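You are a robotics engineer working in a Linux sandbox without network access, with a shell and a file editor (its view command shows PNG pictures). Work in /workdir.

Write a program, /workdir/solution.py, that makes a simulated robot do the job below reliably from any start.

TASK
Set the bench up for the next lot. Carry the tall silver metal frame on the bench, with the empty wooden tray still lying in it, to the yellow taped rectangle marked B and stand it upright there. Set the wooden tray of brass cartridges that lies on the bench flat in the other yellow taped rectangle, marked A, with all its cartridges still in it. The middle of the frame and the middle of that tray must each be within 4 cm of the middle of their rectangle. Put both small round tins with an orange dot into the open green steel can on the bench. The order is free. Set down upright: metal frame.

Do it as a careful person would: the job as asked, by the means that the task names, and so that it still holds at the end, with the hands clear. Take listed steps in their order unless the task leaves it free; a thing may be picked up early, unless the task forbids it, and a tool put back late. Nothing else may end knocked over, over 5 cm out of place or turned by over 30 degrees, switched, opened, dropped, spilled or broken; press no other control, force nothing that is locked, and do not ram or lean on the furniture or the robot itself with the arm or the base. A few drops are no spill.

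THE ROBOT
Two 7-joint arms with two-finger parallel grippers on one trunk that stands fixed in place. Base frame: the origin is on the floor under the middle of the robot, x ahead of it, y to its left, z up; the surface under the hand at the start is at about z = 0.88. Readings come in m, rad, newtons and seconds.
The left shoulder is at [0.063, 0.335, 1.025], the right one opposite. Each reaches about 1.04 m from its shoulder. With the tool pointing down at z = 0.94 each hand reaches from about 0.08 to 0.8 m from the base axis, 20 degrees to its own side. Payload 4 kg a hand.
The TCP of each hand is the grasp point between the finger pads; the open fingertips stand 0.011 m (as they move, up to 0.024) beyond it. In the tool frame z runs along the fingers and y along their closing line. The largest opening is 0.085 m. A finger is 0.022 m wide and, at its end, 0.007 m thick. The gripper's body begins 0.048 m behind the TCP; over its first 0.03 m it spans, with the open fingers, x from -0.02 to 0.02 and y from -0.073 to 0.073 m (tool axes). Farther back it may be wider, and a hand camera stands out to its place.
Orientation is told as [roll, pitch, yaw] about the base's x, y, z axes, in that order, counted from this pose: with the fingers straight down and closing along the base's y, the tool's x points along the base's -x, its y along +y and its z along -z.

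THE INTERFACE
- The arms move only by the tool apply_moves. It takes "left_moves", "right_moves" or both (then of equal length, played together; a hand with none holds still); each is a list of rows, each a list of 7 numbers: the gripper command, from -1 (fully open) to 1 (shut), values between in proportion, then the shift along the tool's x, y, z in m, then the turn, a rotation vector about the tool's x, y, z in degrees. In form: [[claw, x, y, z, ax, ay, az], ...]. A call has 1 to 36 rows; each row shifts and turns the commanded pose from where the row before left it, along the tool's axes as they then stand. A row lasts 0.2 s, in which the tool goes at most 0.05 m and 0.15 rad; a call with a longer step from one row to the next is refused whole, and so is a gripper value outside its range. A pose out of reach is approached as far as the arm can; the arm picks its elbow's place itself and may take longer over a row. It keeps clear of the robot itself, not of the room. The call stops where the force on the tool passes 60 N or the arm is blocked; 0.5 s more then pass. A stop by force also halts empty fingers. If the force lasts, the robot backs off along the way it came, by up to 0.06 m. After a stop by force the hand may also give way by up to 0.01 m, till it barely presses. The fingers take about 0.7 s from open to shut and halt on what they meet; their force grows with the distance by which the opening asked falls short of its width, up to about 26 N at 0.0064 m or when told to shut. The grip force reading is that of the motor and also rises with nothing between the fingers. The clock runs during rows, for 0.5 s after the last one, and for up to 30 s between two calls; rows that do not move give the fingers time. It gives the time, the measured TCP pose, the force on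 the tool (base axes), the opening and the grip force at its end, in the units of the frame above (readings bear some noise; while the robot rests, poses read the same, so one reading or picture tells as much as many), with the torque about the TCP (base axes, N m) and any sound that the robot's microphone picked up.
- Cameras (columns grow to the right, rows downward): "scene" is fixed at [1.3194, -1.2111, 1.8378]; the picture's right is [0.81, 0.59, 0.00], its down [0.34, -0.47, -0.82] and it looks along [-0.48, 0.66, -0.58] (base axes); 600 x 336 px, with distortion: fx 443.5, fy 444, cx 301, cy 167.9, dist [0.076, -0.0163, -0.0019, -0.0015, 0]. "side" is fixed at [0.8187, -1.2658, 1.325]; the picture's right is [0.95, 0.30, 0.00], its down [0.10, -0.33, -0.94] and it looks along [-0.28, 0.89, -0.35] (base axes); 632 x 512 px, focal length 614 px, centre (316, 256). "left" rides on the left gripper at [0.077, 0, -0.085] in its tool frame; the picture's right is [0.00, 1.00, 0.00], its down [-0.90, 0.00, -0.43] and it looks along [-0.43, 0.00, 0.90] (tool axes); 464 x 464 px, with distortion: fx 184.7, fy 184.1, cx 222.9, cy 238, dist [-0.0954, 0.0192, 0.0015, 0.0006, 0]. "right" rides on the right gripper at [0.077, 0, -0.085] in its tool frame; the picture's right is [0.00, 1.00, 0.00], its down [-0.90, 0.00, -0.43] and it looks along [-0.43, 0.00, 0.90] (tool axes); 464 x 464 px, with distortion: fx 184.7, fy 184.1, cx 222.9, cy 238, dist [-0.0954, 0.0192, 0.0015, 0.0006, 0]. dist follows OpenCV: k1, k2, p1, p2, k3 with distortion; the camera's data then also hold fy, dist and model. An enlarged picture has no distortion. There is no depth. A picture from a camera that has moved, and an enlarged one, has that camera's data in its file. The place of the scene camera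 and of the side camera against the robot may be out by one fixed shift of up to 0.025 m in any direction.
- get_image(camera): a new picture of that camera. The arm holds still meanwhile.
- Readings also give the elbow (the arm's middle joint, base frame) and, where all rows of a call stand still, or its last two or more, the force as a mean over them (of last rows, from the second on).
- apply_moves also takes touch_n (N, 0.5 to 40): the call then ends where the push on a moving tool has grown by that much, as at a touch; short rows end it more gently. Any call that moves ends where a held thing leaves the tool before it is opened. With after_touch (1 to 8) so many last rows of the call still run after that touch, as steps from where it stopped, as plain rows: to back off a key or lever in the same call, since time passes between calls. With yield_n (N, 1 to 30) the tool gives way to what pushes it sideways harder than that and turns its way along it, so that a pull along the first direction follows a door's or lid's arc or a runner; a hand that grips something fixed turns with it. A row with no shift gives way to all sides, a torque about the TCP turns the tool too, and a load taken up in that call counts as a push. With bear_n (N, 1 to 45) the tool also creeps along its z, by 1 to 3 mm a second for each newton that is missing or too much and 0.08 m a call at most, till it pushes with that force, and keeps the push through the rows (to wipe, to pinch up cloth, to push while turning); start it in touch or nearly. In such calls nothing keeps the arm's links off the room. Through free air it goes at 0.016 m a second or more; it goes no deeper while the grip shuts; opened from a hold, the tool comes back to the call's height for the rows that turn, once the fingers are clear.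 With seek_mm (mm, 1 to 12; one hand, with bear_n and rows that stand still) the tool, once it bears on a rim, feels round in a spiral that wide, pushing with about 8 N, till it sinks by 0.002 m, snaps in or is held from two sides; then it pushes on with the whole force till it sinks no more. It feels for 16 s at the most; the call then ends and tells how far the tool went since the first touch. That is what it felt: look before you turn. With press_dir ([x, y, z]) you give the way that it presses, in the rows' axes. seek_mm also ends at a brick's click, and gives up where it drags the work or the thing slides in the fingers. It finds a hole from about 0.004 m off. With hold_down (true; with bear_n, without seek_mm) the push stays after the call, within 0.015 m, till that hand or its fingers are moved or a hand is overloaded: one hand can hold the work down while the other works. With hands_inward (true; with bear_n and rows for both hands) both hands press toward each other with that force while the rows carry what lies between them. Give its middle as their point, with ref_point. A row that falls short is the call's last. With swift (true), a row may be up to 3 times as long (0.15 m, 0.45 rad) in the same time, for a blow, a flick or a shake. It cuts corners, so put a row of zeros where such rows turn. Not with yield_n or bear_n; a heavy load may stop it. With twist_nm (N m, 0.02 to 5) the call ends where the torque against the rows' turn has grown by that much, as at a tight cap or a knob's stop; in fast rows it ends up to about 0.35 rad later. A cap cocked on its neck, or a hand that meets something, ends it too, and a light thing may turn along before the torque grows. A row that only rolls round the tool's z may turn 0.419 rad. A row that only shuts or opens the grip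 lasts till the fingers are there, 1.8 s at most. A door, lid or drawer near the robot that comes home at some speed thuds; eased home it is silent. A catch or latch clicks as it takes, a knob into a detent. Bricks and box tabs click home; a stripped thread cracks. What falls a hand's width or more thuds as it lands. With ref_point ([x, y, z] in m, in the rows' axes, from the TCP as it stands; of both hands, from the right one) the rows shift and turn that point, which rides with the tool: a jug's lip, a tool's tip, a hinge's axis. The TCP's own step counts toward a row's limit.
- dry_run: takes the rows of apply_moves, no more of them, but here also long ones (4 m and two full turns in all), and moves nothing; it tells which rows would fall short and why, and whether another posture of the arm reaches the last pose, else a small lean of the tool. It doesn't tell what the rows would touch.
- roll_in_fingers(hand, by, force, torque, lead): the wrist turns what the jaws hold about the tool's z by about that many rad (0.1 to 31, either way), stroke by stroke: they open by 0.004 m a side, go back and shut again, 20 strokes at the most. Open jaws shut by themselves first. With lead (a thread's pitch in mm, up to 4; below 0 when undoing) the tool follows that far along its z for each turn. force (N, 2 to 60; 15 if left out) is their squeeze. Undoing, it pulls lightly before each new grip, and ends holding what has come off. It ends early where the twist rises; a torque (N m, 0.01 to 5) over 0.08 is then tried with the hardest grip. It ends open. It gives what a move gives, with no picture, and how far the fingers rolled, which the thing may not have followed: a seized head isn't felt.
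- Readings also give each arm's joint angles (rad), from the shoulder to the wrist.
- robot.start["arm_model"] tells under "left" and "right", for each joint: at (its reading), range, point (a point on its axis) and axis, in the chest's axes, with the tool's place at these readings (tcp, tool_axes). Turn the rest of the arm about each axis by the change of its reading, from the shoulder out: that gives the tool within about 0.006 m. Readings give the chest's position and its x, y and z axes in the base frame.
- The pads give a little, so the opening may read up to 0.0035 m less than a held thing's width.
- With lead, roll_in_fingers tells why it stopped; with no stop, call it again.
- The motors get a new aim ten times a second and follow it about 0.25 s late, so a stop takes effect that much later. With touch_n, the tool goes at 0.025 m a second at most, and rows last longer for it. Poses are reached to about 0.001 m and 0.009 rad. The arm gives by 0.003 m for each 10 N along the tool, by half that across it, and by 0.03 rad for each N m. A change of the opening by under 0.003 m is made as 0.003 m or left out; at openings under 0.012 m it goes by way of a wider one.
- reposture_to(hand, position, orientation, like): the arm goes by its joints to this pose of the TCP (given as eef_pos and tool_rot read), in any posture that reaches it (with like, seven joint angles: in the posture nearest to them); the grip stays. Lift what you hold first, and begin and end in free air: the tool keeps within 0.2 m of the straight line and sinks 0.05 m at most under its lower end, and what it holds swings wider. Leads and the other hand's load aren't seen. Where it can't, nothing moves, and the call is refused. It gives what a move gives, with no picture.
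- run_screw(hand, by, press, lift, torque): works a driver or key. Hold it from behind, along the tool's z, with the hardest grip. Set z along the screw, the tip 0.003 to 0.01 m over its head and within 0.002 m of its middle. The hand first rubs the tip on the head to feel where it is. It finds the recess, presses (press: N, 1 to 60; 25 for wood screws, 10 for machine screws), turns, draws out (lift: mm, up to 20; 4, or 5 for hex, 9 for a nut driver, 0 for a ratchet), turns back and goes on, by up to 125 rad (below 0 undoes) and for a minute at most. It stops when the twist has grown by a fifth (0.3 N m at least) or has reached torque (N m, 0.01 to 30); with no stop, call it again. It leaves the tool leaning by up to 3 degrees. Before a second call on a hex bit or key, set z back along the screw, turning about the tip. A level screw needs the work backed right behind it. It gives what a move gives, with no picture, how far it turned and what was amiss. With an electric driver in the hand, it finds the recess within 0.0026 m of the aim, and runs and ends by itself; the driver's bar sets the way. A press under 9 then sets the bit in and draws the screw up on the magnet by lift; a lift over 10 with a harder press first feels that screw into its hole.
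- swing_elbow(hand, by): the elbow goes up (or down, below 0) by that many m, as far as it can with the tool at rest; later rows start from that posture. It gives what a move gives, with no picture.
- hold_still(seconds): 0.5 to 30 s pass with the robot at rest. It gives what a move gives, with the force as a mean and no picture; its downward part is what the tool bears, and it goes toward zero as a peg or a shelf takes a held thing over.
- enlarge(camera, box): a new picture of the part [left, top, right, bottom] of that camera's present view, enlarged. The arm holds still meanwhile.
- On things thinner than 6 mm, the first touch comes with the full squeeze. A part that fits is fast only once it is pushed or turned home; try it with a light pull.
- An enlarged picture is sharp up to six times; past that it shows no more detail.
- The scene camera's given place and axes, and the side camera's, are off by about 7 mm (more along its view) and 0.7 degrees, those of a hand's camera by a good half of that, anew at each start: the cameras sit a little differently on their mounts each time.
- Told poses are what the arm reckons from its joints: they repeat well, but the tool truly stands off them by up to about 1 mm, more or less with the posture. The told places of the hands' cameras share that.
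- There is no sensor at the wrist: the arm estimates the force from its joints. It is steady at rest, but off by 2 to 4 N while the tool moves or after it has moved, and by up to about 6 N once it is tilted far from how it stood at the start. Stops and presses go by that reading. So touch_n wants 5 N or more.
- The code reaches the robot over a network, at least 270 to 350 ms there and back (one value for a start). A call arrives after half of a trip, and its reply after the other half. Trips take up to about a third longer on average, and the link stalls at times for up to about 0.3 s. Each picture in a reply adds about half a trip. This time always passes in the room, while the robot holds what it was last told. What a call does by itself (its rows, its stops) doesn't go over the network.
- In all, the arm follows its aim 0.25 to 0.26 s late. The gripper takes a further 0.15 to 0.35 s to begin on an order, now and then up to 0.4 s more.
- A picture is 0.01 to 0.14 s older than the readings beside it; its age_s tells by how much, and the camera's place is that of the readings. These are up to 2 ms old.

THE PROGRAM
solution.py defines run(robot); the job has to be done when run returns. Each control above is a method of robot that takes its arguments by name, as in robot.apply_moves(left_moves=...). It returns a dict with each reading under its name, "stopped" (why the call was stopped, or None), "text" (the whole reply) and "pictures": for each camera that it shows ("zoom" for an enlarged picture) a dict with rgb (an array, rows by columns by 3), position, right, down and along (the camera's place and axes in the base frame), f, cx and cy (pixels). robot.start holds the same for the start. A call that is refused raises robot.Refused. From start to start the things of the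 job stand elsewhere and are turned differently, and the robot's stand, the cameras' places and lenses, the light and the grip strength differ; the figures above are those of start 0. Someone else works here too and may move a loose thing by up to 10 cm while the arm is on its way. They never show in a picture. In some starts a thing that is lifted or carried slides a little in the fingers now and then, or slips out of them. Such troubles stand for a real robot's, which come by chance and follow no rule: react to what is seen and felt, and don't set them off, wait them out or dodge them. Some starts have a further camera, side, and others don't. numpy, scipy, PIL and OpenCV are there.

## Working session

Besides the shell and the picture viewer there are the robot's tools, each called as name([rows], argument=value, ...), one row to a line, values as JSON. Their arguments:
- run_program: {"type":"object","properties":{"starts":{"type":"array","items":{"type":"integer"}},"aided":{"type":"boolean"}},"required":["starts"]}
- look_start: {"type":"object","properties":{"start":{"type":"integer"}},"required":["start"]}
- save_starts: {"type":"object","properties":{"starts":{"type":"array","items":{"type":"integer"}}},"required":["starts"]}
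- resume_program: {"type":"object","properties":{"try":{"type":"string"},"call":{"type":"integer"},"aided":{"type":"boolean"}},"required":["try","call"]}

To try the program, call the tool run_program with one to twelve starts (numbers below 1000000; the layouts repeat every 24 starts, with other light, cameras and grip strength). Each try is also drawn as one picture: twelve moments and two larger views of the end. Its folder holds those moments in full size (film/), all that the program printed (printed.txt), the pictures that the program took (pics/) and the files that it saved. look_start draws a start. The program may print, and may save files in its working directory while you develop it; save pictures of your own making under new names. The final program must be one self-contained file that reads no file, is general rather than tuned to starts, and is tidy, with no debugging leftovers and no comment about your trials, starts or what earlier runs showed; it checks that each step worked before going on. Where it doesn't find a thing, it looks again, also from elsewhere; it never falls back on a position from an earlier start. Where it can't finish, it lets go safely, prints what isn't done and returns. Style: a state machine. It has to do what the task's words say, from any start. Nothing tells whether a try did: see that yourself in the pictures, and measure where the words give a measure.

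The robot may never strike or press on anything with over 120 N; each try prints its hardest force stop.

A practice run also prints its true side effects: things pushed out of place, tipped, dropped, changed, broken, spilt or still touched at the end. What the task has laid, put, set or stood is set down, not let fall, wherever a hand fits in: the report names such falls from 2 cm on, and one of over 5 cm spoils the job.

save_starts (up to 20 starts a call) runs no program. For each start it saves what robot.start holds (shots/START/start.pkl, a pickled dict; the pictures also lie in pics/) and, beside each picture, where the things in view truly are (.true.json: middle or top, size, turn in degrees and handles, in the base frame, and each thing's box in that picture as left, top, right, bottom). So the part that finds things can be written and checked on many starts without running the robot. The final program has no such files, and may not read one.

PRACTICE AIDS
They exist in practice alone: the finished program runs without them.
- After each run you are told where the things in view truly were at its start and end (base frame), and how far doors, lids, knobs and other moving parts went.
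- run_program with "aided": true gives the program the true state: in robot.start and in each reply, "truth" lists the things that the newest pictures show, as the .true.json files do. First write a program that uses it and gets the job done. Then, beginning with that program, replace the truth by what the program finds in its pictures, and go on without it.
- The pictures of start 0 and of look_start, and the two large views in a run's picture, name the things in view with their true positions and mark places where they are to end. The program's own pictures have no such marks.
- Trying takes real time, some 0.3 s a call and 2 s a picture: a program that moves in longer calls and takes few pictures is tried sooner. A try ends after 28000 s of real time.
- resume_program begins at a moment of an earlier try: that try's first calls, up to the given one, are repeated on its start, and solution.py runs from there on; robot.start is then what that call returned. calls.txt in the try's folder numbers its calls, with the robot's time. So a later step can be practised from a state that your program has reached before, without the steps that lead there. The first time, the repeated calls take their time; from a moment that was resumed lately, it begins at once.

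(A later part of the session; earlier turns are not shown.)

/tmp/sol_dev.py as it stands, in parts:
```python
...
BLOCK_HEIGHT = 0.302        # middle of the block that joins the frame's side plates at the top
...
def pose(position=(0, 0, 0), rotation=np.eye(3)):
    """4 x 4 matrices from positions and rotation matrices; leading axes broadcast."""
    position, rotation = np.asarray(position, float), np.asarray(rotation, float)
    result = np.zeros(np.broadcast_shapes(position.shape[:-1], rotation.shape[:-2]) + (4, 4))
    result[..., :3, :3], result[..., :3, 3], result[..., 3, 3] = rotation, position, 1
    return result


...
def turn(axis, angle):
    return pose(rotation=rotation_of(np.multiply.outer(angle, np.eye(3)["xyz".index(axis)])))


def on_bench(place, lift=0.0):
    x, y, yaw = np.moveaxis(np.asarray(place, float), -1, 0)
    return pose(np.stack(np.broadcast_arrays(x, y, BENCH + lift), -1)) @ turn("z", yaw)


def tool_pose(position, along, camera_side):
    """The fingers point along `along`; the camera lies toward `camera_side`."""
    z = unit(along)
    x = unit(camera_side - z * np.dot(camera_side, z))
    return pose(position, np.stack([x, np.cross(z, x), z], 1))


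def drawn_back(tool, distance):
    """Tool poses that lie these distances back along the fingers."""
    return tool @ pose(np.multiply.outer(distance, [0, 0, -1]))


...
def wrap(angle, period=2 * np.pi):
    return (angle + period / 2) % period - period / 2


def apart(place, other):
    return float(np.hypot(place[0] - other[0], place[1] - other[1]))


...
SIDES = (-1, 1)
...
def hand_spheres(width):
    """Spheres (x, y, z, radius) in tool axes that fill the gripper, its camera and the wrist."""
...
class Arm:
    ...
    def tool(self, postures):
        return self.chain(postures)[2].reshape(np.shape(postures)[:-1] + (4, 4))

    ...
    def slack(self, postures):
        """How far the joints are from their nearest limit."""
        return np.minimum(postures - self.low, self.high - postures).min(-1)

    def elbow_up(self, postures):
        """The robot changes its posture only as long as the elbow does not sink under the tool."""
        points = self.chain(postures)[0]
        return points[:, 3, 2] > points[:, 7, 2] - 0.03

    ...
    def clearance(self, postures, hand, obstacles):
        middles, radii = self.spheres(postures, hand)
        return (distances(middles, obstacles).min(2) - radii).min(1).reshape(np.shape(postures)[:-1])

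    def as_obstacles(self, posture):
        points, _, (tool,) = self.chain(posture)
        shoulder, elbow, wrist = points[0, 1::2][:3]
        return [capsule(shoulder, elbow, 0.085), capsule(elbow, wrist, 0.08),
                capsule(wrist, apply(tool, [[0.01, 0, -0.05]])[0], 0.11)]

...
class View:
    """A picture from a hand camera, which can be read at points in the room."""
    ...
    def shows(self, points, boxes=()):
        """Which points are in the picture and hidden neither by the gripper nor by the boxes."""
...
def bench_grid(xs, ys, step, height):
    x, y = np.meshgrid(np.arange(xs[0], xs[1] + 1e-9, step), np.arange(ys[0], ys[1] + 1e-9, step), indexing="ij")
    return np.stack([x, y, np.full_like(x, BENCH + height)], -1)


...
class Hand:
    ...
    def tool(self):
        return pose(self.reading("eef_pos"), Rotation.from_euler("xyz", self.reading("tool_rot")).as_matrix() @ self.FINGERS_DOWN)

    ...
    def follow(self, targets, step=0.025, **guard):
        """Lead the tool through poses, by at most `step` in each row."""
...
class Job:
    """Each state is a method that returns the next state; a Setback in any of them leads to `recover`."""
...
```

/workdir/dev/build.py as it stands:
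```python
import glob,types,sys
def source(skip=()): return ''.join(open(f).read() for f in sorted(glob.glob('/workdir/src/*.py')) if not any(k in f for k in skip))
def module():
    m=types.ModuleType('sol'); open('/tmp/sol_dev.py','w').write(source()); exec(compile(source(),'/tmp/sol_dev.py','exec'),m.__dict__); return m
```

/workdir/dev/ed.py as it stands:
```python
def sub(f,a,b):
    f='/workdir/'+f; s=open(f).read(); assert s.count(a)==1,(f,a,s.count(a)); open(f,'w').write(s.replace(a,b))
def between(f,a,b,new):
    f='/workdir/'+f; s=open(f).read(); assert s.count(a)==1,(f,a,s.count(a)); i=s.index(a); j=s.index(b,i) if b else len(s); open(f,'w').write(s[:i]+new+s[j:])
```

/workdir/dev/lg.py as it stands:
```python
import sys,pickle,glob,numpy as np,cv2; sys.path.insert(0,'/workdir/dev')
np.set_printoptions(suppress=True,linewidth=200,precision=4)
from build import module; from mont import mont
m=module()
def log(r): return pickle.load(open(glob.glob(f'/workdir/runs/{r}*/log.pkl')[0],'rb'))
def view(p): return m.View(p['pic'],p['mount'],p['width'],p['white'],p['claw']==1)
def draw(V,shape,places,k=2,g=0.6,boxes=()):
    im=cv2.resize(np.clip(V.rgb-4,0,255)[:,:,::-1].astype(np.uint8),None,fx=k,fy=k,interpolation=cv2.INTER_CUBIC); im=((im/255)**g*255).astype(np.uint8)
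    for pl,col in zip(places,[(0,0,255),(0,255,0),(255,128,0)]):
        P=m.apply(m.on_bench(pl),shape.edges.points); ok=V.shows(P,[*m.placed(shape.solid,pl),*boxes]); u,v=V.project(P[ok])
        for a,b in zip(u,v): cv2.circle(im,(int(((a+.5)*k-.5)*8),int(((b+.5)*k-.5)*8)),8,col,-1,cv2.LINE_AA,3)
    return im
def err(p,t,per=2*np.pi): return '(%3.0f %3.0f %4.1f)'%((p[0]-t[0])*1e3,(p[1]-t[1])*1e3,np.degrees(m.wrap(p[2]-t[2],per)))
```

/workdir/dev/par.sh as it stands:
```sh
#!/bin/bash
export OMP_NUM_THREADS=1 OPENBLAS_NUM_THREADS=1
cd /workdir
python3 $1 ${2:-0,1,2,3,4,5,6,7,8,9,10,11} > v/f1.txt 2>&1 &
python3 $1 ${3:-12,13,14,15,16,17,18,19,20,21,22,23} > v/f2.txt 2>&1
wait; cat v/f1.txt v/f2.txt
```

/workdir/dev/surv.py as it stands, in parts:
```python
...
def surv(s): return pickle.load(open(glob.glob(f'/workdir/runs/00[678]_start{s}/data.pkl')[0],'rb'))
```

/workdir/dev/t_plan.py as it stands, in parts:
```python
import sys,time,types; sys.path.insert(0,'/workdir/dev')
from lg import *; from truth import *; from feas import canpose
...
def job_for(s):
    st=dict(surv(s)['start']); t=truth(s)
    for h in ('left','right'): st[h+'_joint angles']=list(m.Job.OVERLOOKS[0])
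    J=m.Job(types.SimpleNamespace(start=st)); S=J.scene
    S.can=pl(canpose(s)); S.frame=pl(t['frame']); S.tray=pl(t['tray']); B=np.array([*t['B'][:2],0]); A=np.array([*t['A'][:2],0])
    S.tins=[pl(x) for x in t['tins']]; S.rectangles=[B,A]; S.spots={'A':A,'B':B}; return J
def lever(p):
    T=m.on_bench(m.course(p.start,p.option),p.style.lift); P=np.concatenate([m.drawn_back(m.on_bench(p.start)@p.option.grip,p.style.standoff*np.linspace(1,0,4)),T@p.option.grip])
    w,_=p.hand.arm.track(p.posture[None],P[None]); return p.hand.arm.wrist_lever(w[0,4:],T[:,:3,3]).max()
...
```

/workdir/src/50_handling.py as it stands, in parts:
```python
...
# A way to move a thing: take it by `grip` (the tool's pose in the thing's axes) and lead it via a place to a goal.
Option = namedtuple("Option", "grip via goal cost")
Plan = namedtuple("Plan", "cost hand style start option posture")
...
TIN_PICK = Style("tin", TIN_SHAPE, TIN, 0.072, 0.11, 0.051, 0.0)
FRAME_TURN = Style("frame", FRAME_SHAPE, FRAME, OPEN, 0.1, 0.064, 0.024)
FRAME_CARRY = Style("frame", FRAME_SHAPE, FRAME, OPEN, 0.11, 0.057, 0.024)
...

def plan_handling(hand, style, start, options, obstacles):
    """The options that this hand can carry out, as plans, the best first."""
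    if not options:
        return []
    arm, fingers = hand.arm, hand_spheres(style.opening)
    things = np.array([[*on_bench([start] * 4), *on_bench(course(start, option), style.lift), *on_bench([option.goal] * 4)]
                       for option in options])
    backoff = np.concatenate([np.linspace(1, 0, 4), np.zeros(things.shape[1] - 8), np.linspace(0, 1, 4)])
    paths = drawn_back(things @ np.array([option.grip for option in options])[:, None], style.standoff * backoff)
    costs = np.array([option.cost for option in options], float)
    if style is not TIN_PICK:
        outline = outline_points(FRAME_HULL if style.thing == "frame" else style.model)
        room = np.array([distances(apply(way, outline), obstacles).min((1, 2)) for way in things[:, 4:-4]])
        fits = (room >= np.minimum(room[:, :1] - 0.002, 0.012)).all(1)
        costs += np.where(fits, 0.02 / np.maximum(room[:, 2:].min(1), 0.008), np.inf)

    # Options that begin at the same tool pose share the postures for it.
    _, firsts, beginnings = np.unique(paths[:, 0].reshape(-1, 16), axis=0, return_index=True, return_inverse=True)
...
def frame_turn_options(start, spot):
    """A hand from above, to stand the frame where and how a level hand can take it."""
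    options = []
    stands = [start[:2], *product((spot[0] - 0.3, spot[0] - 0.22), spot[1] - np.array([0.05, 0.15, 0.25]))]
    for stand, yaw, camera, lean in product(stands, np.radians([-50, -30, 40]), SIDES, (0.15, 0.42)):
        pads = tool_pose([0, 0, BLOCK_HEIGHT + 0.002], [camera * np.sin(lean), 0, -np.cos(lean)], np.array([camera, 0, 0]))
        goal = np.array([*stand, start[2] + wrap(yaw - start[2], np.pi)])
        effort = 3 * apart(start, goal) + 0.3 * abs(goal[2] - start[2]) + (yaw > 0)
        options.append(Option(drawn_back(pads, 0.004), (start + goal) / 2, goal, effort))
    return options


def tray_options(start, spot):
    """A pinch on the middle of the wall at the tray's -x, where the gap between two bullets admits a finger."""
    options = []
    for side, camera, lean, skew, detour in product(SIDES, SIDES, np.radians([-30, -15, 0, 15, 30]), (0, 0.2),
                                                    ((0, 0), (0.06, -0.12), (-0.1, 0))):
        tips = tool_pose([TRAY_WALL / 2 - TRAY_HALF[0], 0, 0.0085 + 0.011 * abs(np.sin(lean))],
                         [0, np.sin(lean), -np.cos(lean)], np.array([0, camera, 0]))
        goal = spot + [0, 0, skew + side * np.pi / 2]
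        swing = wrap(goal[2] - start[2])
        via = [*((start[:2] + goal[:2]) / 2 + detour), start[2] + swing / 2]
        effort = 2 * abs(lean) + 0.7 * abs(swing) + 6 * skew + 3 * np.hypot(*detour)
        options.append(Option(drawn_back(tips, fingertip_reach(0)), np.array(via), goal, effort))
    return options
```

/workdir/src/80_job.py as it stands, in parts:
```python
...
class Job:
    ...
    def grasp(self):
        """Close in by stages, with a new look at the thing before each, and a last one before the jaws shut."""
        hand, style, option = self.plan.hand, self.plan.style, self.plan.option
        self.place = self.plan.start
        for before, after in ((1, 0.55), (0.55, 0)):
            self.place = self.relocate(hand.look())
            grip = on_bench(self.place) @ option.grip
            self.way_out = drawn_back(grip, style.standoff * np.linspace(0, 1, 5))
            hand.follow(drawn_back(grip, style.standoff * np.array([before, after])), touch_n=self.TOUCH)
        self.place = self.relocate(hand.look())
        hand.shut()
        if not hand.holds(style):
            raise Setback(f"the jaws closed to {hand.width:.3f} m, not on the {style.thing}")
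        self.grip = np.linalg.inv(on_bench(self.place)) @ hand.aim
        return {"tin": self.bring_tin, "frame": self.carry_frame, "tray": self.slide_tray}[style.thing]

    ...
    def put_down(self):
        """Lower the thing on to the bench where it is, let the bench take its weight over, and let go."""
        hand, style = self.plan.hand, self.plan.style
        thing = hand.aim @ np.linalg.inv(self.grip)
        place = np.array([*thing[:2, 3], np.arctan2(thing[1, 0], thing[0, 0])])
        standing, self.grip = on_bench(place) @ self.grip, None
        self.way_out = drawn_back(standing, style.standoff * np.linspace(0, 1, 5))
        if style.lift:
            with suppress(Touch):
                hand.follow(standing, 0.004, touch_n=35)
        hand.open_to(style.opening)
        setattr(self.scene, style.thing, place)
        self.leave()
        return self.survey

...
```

```bash
cd /workdir; cat > /tmp/e.py <<'E'
import sys; sys.path.insert(0,'/workdir/dev')
from ed import *
f='src/50_handling.py'
sub(f,'''Option = namedtuple("Option", "grip via goal cost")''','''# The hand may be tilted about its x while it stands off, and straightens as it closes in.
Option = namedtuple("Option", "grip via goal cost tilt", defaults=[0.0])''')
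sub(f,'OPEN, 0.1, 0.064, 0.024)','OPEN, 0.07, 0.064, 0.024)')
sub(f,'''def plan_handling(''','''def stood_off(grip, style, tilt, shares):
    """Tool poses on the way to a grip: at a share of 1 the hand stands off, at 0 it is there."""
    return drawn_back(grip, style.standoff * np.asarray(shares)) @ turn("x", np.multiply.outer(tilt, shares))


def plan_handling(''')
sub(f,'''    paths = drawn_back(things @ np.array([option.grip for option in options])[:, None], style.standoff * backoff)
''','''    grips = things @ np.array([option.grip for option in options])[:, None]
    paths = stood_off(grips, style, [option.tilt for option in options], backoff)
''')
between(f,'    stands = [start[:2]','def tray_options','''    stands = [start[:2], *(spot[:2] - offset for offset in product((0.38, 0.3, 0.22), (0.05, 0.15, 0.25)))]
    for stand, yaw, camera, lean, tilt in product(stands, np.radians([-50, -30, 30, 45]), SIDES, (0.15, 0.42), (-0.28, 0, 0.28)):
        pads = tool_pose([0, 0, BLOCK_HEIGHT + 0.002], [camera * np.sin(lean), 0, -np.cos(lean)], np.array([camera, 0, 0]))
        goal = np.array([*stand, start[2] + wrap(yaw - start[2], np.pi)])
        effort = 3 * apart(start, goal) + 0.3 * abs(goal[2] - start[2]) + 0.5 * (yaw > 0) + abs(tilt)
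        options.append(Option(drawn_back(pads, 0.003), (start + goal) / 2, goal, effort, tilt))
    return options


''')
f='src/80_job.py'
sub(f,'''            self.way_out = drawn_back(grip, style.standoff * np.linspace(0, 1, 5))
            hand.follow(drawn_back(grip, style.standoff * np.array([before, after])), touch_n=self.TOUCH)''','''            self.way_out = stood_off(grip, style, option.tilt, np.linspace(0, 1, 5))
            hand.follow(stood_off(grip, style, option.tilt, [before, after]), touch_n=self.TOUCH)''')
sub(f,"drawn_back(standing, style.standoff * np.linspace(0, 1, 5))","stood_off(standing, style, self.plan.option.tilt, np.linspace(0, 1, 5))")
sub('dev/t_plan.py',"m.drawn_back(m.on_bench(p.start)@p.option.grip,p.style.standoff*np.linspace(1,0,4))","m.stood_off(m.on_bench(p.start)@p.option.grip,p.style,p.option.tilt,np.linspace(1,0,4))")
E
python3 /tmp/e.py; dev/par.sh dev/t_plan.py
```

```text
0 tin 1.1 | tin 1.3 | turn r 7.9 lev 0.046 (0.45 -0.23 30) | carry l 6.9 lev 0.152 skew -26 | tray r 2.4 21s
1 tin 1.0 | tin 1.2 | carry l 4.1 lev 0.100 skew -26 | tray r 2.9 4s
2 tin 1.4 | tin 1.3 | turn r 5.9 lev 0.123 (0.42 0.07 30) | carry l 4.9 lev 0.074 skew -32 | tray r 2.9 10s
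3 tin 1.1 | tin 1.1 | turn r 5.4 lev 0.119 (0.54 0.01 45) | carry l 4.4 lev 0.118 skew -26 | tray r 3.2 8s
4 tin 1.0 | tin 1.0 | turn l 6.3 lev 0.119 (0.58 0.02 -50) | carry r 5.3 lev 0.140 skew 26 | tray r 2.7 9s
5 tin 1.1 | tin 1.2 | turn r 5.9 lev 0.120 (0.43 0.06 30) | carry l 4.9 lev 0.074 skew -32 | tray r 2.4 10s
6 tin 1.0 | tin 1.1 | carry r 5.3 lev 0.106 skew 32 | tray r 3.3 4s
7 tin 1.1 | tin 1.2 | turn l 6.5 lev 0.125 (0.41 0.06 -30) | carry r 5.5 lev 0.122 skew 32 | tray r 3.3 12s
8 tin 1.0 | tin 1.0 | carry l 4.3 lev 0.105 skew -26 | tray r 2.6 4s
9 tin 1.0 | tin 1.1 | turn r 6.4 lev 0.127 (0.45 -0.08 -30) | carry r 5.4 lev 0.055 skew 40 | tray r 2.5 15s
10 tin 1.0 | tin 1.0 | turn r 7.0 lev 0.121 (0.50 0.02 -30) | carry r 6.0 lev 0.127 skew 26 | tray r 2.1 17s
11 tin 1.0 | tin 6.4 | carry r 5.3 lev 0.126 skew 26 | tray r 1.9 5s
12 tin 1.0 | tin 1.6 | carry r 5.3 lev 0.133 skew 20 | tray r 2.8 5s
13 tin 1.0 | tin 1.1 | turn r 5.5 lev 0.116 (0.42 0.12 30) | carry l 4.5 lev 0.129 skew -20 | tray r 3.3 11s
14 tin 1.0 | tin 1.0 | carry r 6.6 lev 0.160 skew 26 | tray r 2.3 4s
15 tin 1.0 | tin 1.2 | carry r 5.3 lev 0.122 skew 32 | tray r 2.9 4s
16 tin 1.1 | tin 2.7 | turn l 7.0 lev 0.127 (0.50 -0.18 -50) | carry r 6.0 lev 0.097 skew 32 | tray r 2.9 12s
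17 tin 1.0 | tin 1.1 | turn r 6.5 lev 0.120 (0.53 -0.08 30) | carry l 5.5 lev 0.122 skew -26 | tray r 2.6 15s
18 tin 1.2 | tin 1.8 | carry l 6.3 lev 0.155 skew -40 | tray r 3.7 5s
19 tin 1.0 | tin 1.1 | turn r 12.9 lev 0.128 (0.50 0.02 30) | turn r 6.4 lev 0.121 (0.50 -0.08 -30) | carry r 5.4 lev 0.090 skew 32 | tray r 3.3 33s
20 tin 1.0 | tin 1.0 | turn l 6.0 lev 0.127 (0.64 0.09 -30) | carry r 5.0 lev 0.134 skew 20 | tray r 4.7 7s
21 tin 1.1 | tin 1.9 | turn l 7.2 lev 0.125 (0.58 -0.08 -50) | carry r 6.2 lev 0.124 skew 26 | tray r 3.4 16s
22 tin 1.0 | tin 1.5 | turn r 5.3 lev 0.127 (0.46 0.06 30) | carry l 4.3 lev 0.099 skew -26 | tray r 3.0 8s
23 tin 1.0 | tin 1.2 | turn r 5.3 lev 0.122 (0.52 -0.11 30) | carry l 4.3 lev 0.120 skew -26 | tray r 1.9 15s
```

```bash
cd /workdir; cat > /tmp/t.py <<'E'
import sys; sys.path.insert(0,'/workdir/dev')
from lg import *
L=log('015'); P=[p for p in L['pics'] if p['state'] in ('lower_tin','measure_can')]
print([(p['n'],p['state']) for p in P])
ims=[((p['pic']['rgb'][:,:,::-1]/255)**0.7*255).astype(np.uint8) for p in P[1:]]
cv2.imwrite('/workdir/v/b.png',cv2.resize(np.hstack(ims),None,fx=0.85,fy=0.85,interpolation=cv2.INTER_AREA))
E
python3 /tmp/t.py
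```

```text
[(16, 'measure_can'), (29, 'lower_tin'), (33, 'lower_tin'), (60, 'lower_tin'), (64, 'lower_tin')]
```

View /workdir/v/b.png

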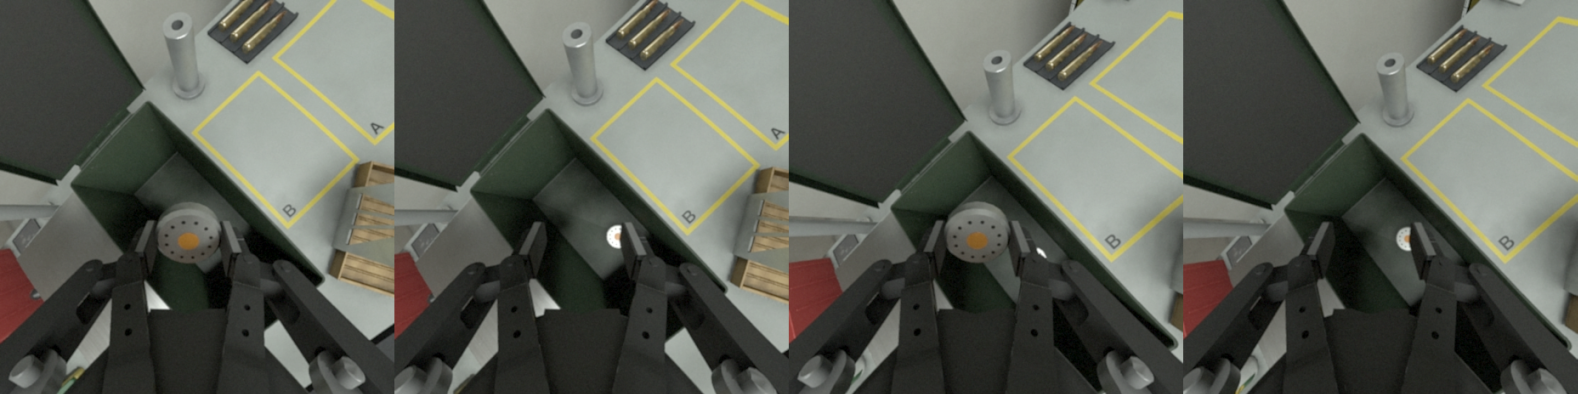

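```bash
cd /workdir; cat > /tmp/t.py <<'E'
import sys; sys.path.insert(0,'/workdir/dev')
from t_plan import *
J=job_for(1); a=J.hands[0].arm
for q in [(-0.05,-0.26,-0.26,0.91,0.07,1.84,-0.18),(-0.05,-0.26,-0.26,1.05,0.07,2.05,-0.18),(-0.05,-0.3,-0.26,1.05,0.07,2.0,-0.18),(-0.6,-0.2,-0.26,0.95,0.2,1.95,-0.5),(0.45,-0.26,-0.26,0.91,0.07,1.9,0.3),(-0.7,-0.1,0.5,0.85,0.3,1.9,-0.2)]:
    T=a.tool(np.array(q)); C=T@m.CAMERA_MOUNT; print(q,'tcp',T[:3,3],'cam',C[:3,3],'along',C[:3,2],'right',C[:3,0], a.slack(np.array(q)))
print(a.low,a.high)
E
python3 /tmp/t.py
```

```text
(-0.05, -0.26, -0.26, 0.91, 0.07, 1.84, -0.18) tcp [0.3226 0.2683 1.4333] cam [0.3318 0.2684 1.5476] along [ 0.2093 -0.0012 -0.9779] right [-0.0029 -1.      0.0006] 0.12203999999999993
(-0.05, -0.26, -0.26, 1.05, 0.07, 2.05, -0.18) tcp [0.2614 0.2844 1.3555] cam [0.3086 0.2789 1.4598] along [-0.1327  0.0587 -0.9894] right [ 0.0197 -0.9979 -0.0619] -0.08795999999999982
(-0.05, -0.3, -0.26, 1.05, 0.07, 2.0, -0.18) tcp [0.2622 0.2809 1.3686] cam [0.2999 0.2757 1.4768] along [-0.0439  0.0539 -0.9976] right [ 0.0189 -0.9983 -0.0547] -0.037959999999999994
(-0.6, -0.2, -0.26, 0.95, 0.2, 1.95, -0.5) tcp [0.2906 0.4518 1.3912] cam [0.3035 0.4776 1.5022] along [ 0.0583  0.0077 -0.9983] right [ 0.806  -0.5904  0.0426] 0.01204000000000005
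(0.45, -0.26, -0.26, 0.91, 0.07, 1.9, 0.3) tcp [0.2496 0.16   1.4226] cam [0.2399 0.1238 1.531 ] along [ 0.2668  0.0904 -0.9595] right [-0.7574 -0.596  -0.2668] 0.062040000000000095
(-0.7, -0.1, 0.5, 0.85, 0.3, 1.9, -0.2) tcp [0.0813 0.6642 1.4016] cam [0.0877 0.6899 1.5132] along [-0.0636  0.0647 -0.9959] right [ 0.9978  0.0215 -0.0623] 0.062040000000000095
[-2.9743 -2.1191 -2.9743  0.1149 -2.9743 -1.962  -2.9743] [2.9743 2.1191 2.9743 2.4507 2.9743 1.962  2.9743]
```

```bash
cd /workdir; cat > /tmp/t.py <<'E'
import sys; sys.path.insert(0,'/workdir/dev')
from t_plan import *
J=job_for(1); A=[h.arm for h in J.hands]
V=m.View(surv(1)['views'][0][1],np.eye(4),0.085)
G=m.bench_grid((0.28,0.8),(-0.8,0.75),0.02,0.014)
def cov(q):
    out=[]
    for a in A:
        V.pose=a.tool(np.array(q))@m.CAMERA_MOUNT
        d=G-V.pose[:3,3]; out.append(V.shows(G)&(np.linalg.norm(d,axis=2)<0.85))
    return np.array(out)
def show(c):
    for row in c.sum(0)[::-3]: print(''.join(' .#'[min(v,2)] for v in row[::-1]))
q0=np.array(m.Job.OVERLOOKS[0]); c0=cov(q0); show(c0)
rng=np.random.default_rng(1); C=[]
for _ in range(4000):
    q=np.round(q0+rng.uniform(-1,1,7)*[0.8,0.3,0.3,0.25,0.4,0.2,1.6],1); a=A[0]; T=a.tool(q)
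    if a.slack(q)<0.05 or T[2,3]<1.4 or T[0,3]>0.38 or T[1,3]<0.17 or not a.elbow_up(q)[0]: continue
    if a.clearance(q,m.hand_spheres(0.085),m.TRUNK+A[1].as_obstacles(q))<0.05: continue
    C.append((q,cov(q),T[:3,3]))
print(len(C)); tot=c0.sum(0).astype(float)
for k in range(3):
    q,c,p=max(C,key=lambda c:(c[1].sum(0)*0.35**tot).sum()-(0 if k==0 else 0)); tot+=c.sum(0); print(q.tolist(),p); show(c)
    C=[x for x in C if np.linalg.norm(x[2]-p)>0.15]
E
python3 /tmp/t.py
```

```text
          ...........................#...........................             
      ...........................#########...........................         
   ...........................###############...........................      
 ...........................###################...........................    
..........................#######################...........................  
.........................#########################........................... 
........................###########################...........................
......          ........#########         #########........          .........
....            ........#######.           .#######........            .......
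401
[0.3, -0.1, -0.0, 0.8, 0.2, 1.9, -0.9] [0.3783 0.291  1.4223]
 ..................................#####..................................    
................................###########.................................  
................................###########...................................
....................................###.......................................
...................................#####......................................
.................................#########....................................
..............................###############.................................
....................... ....###################.... ..........................
..................        #######################        .....................
[-0.7, -0.3, -0.1, 1.0, -0.1, 1.9, 0.8] [0.2779 0.4298 1.4011]
  .................................     .................................     
.....................................#....................................... 
..................................#######.....................................
..................................#########...................................
..................................########....................................
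...................................#######....................................
...................................######.....................................
....................................#####.....................................
....................................####......................................
[-0.5, -0.0, -0.1, 0.8, 0.3, 1.8, 0.9] [0.3709 0.5567 1.4089]
.....................                                 ........................
........................                           ...........................
.........................                         ............................
.........................                          ...........................
.........................                          ...........................
.........................                          ...........................
.........................                          ...........................
.........................                          ...........................
........................                            ..........................
```

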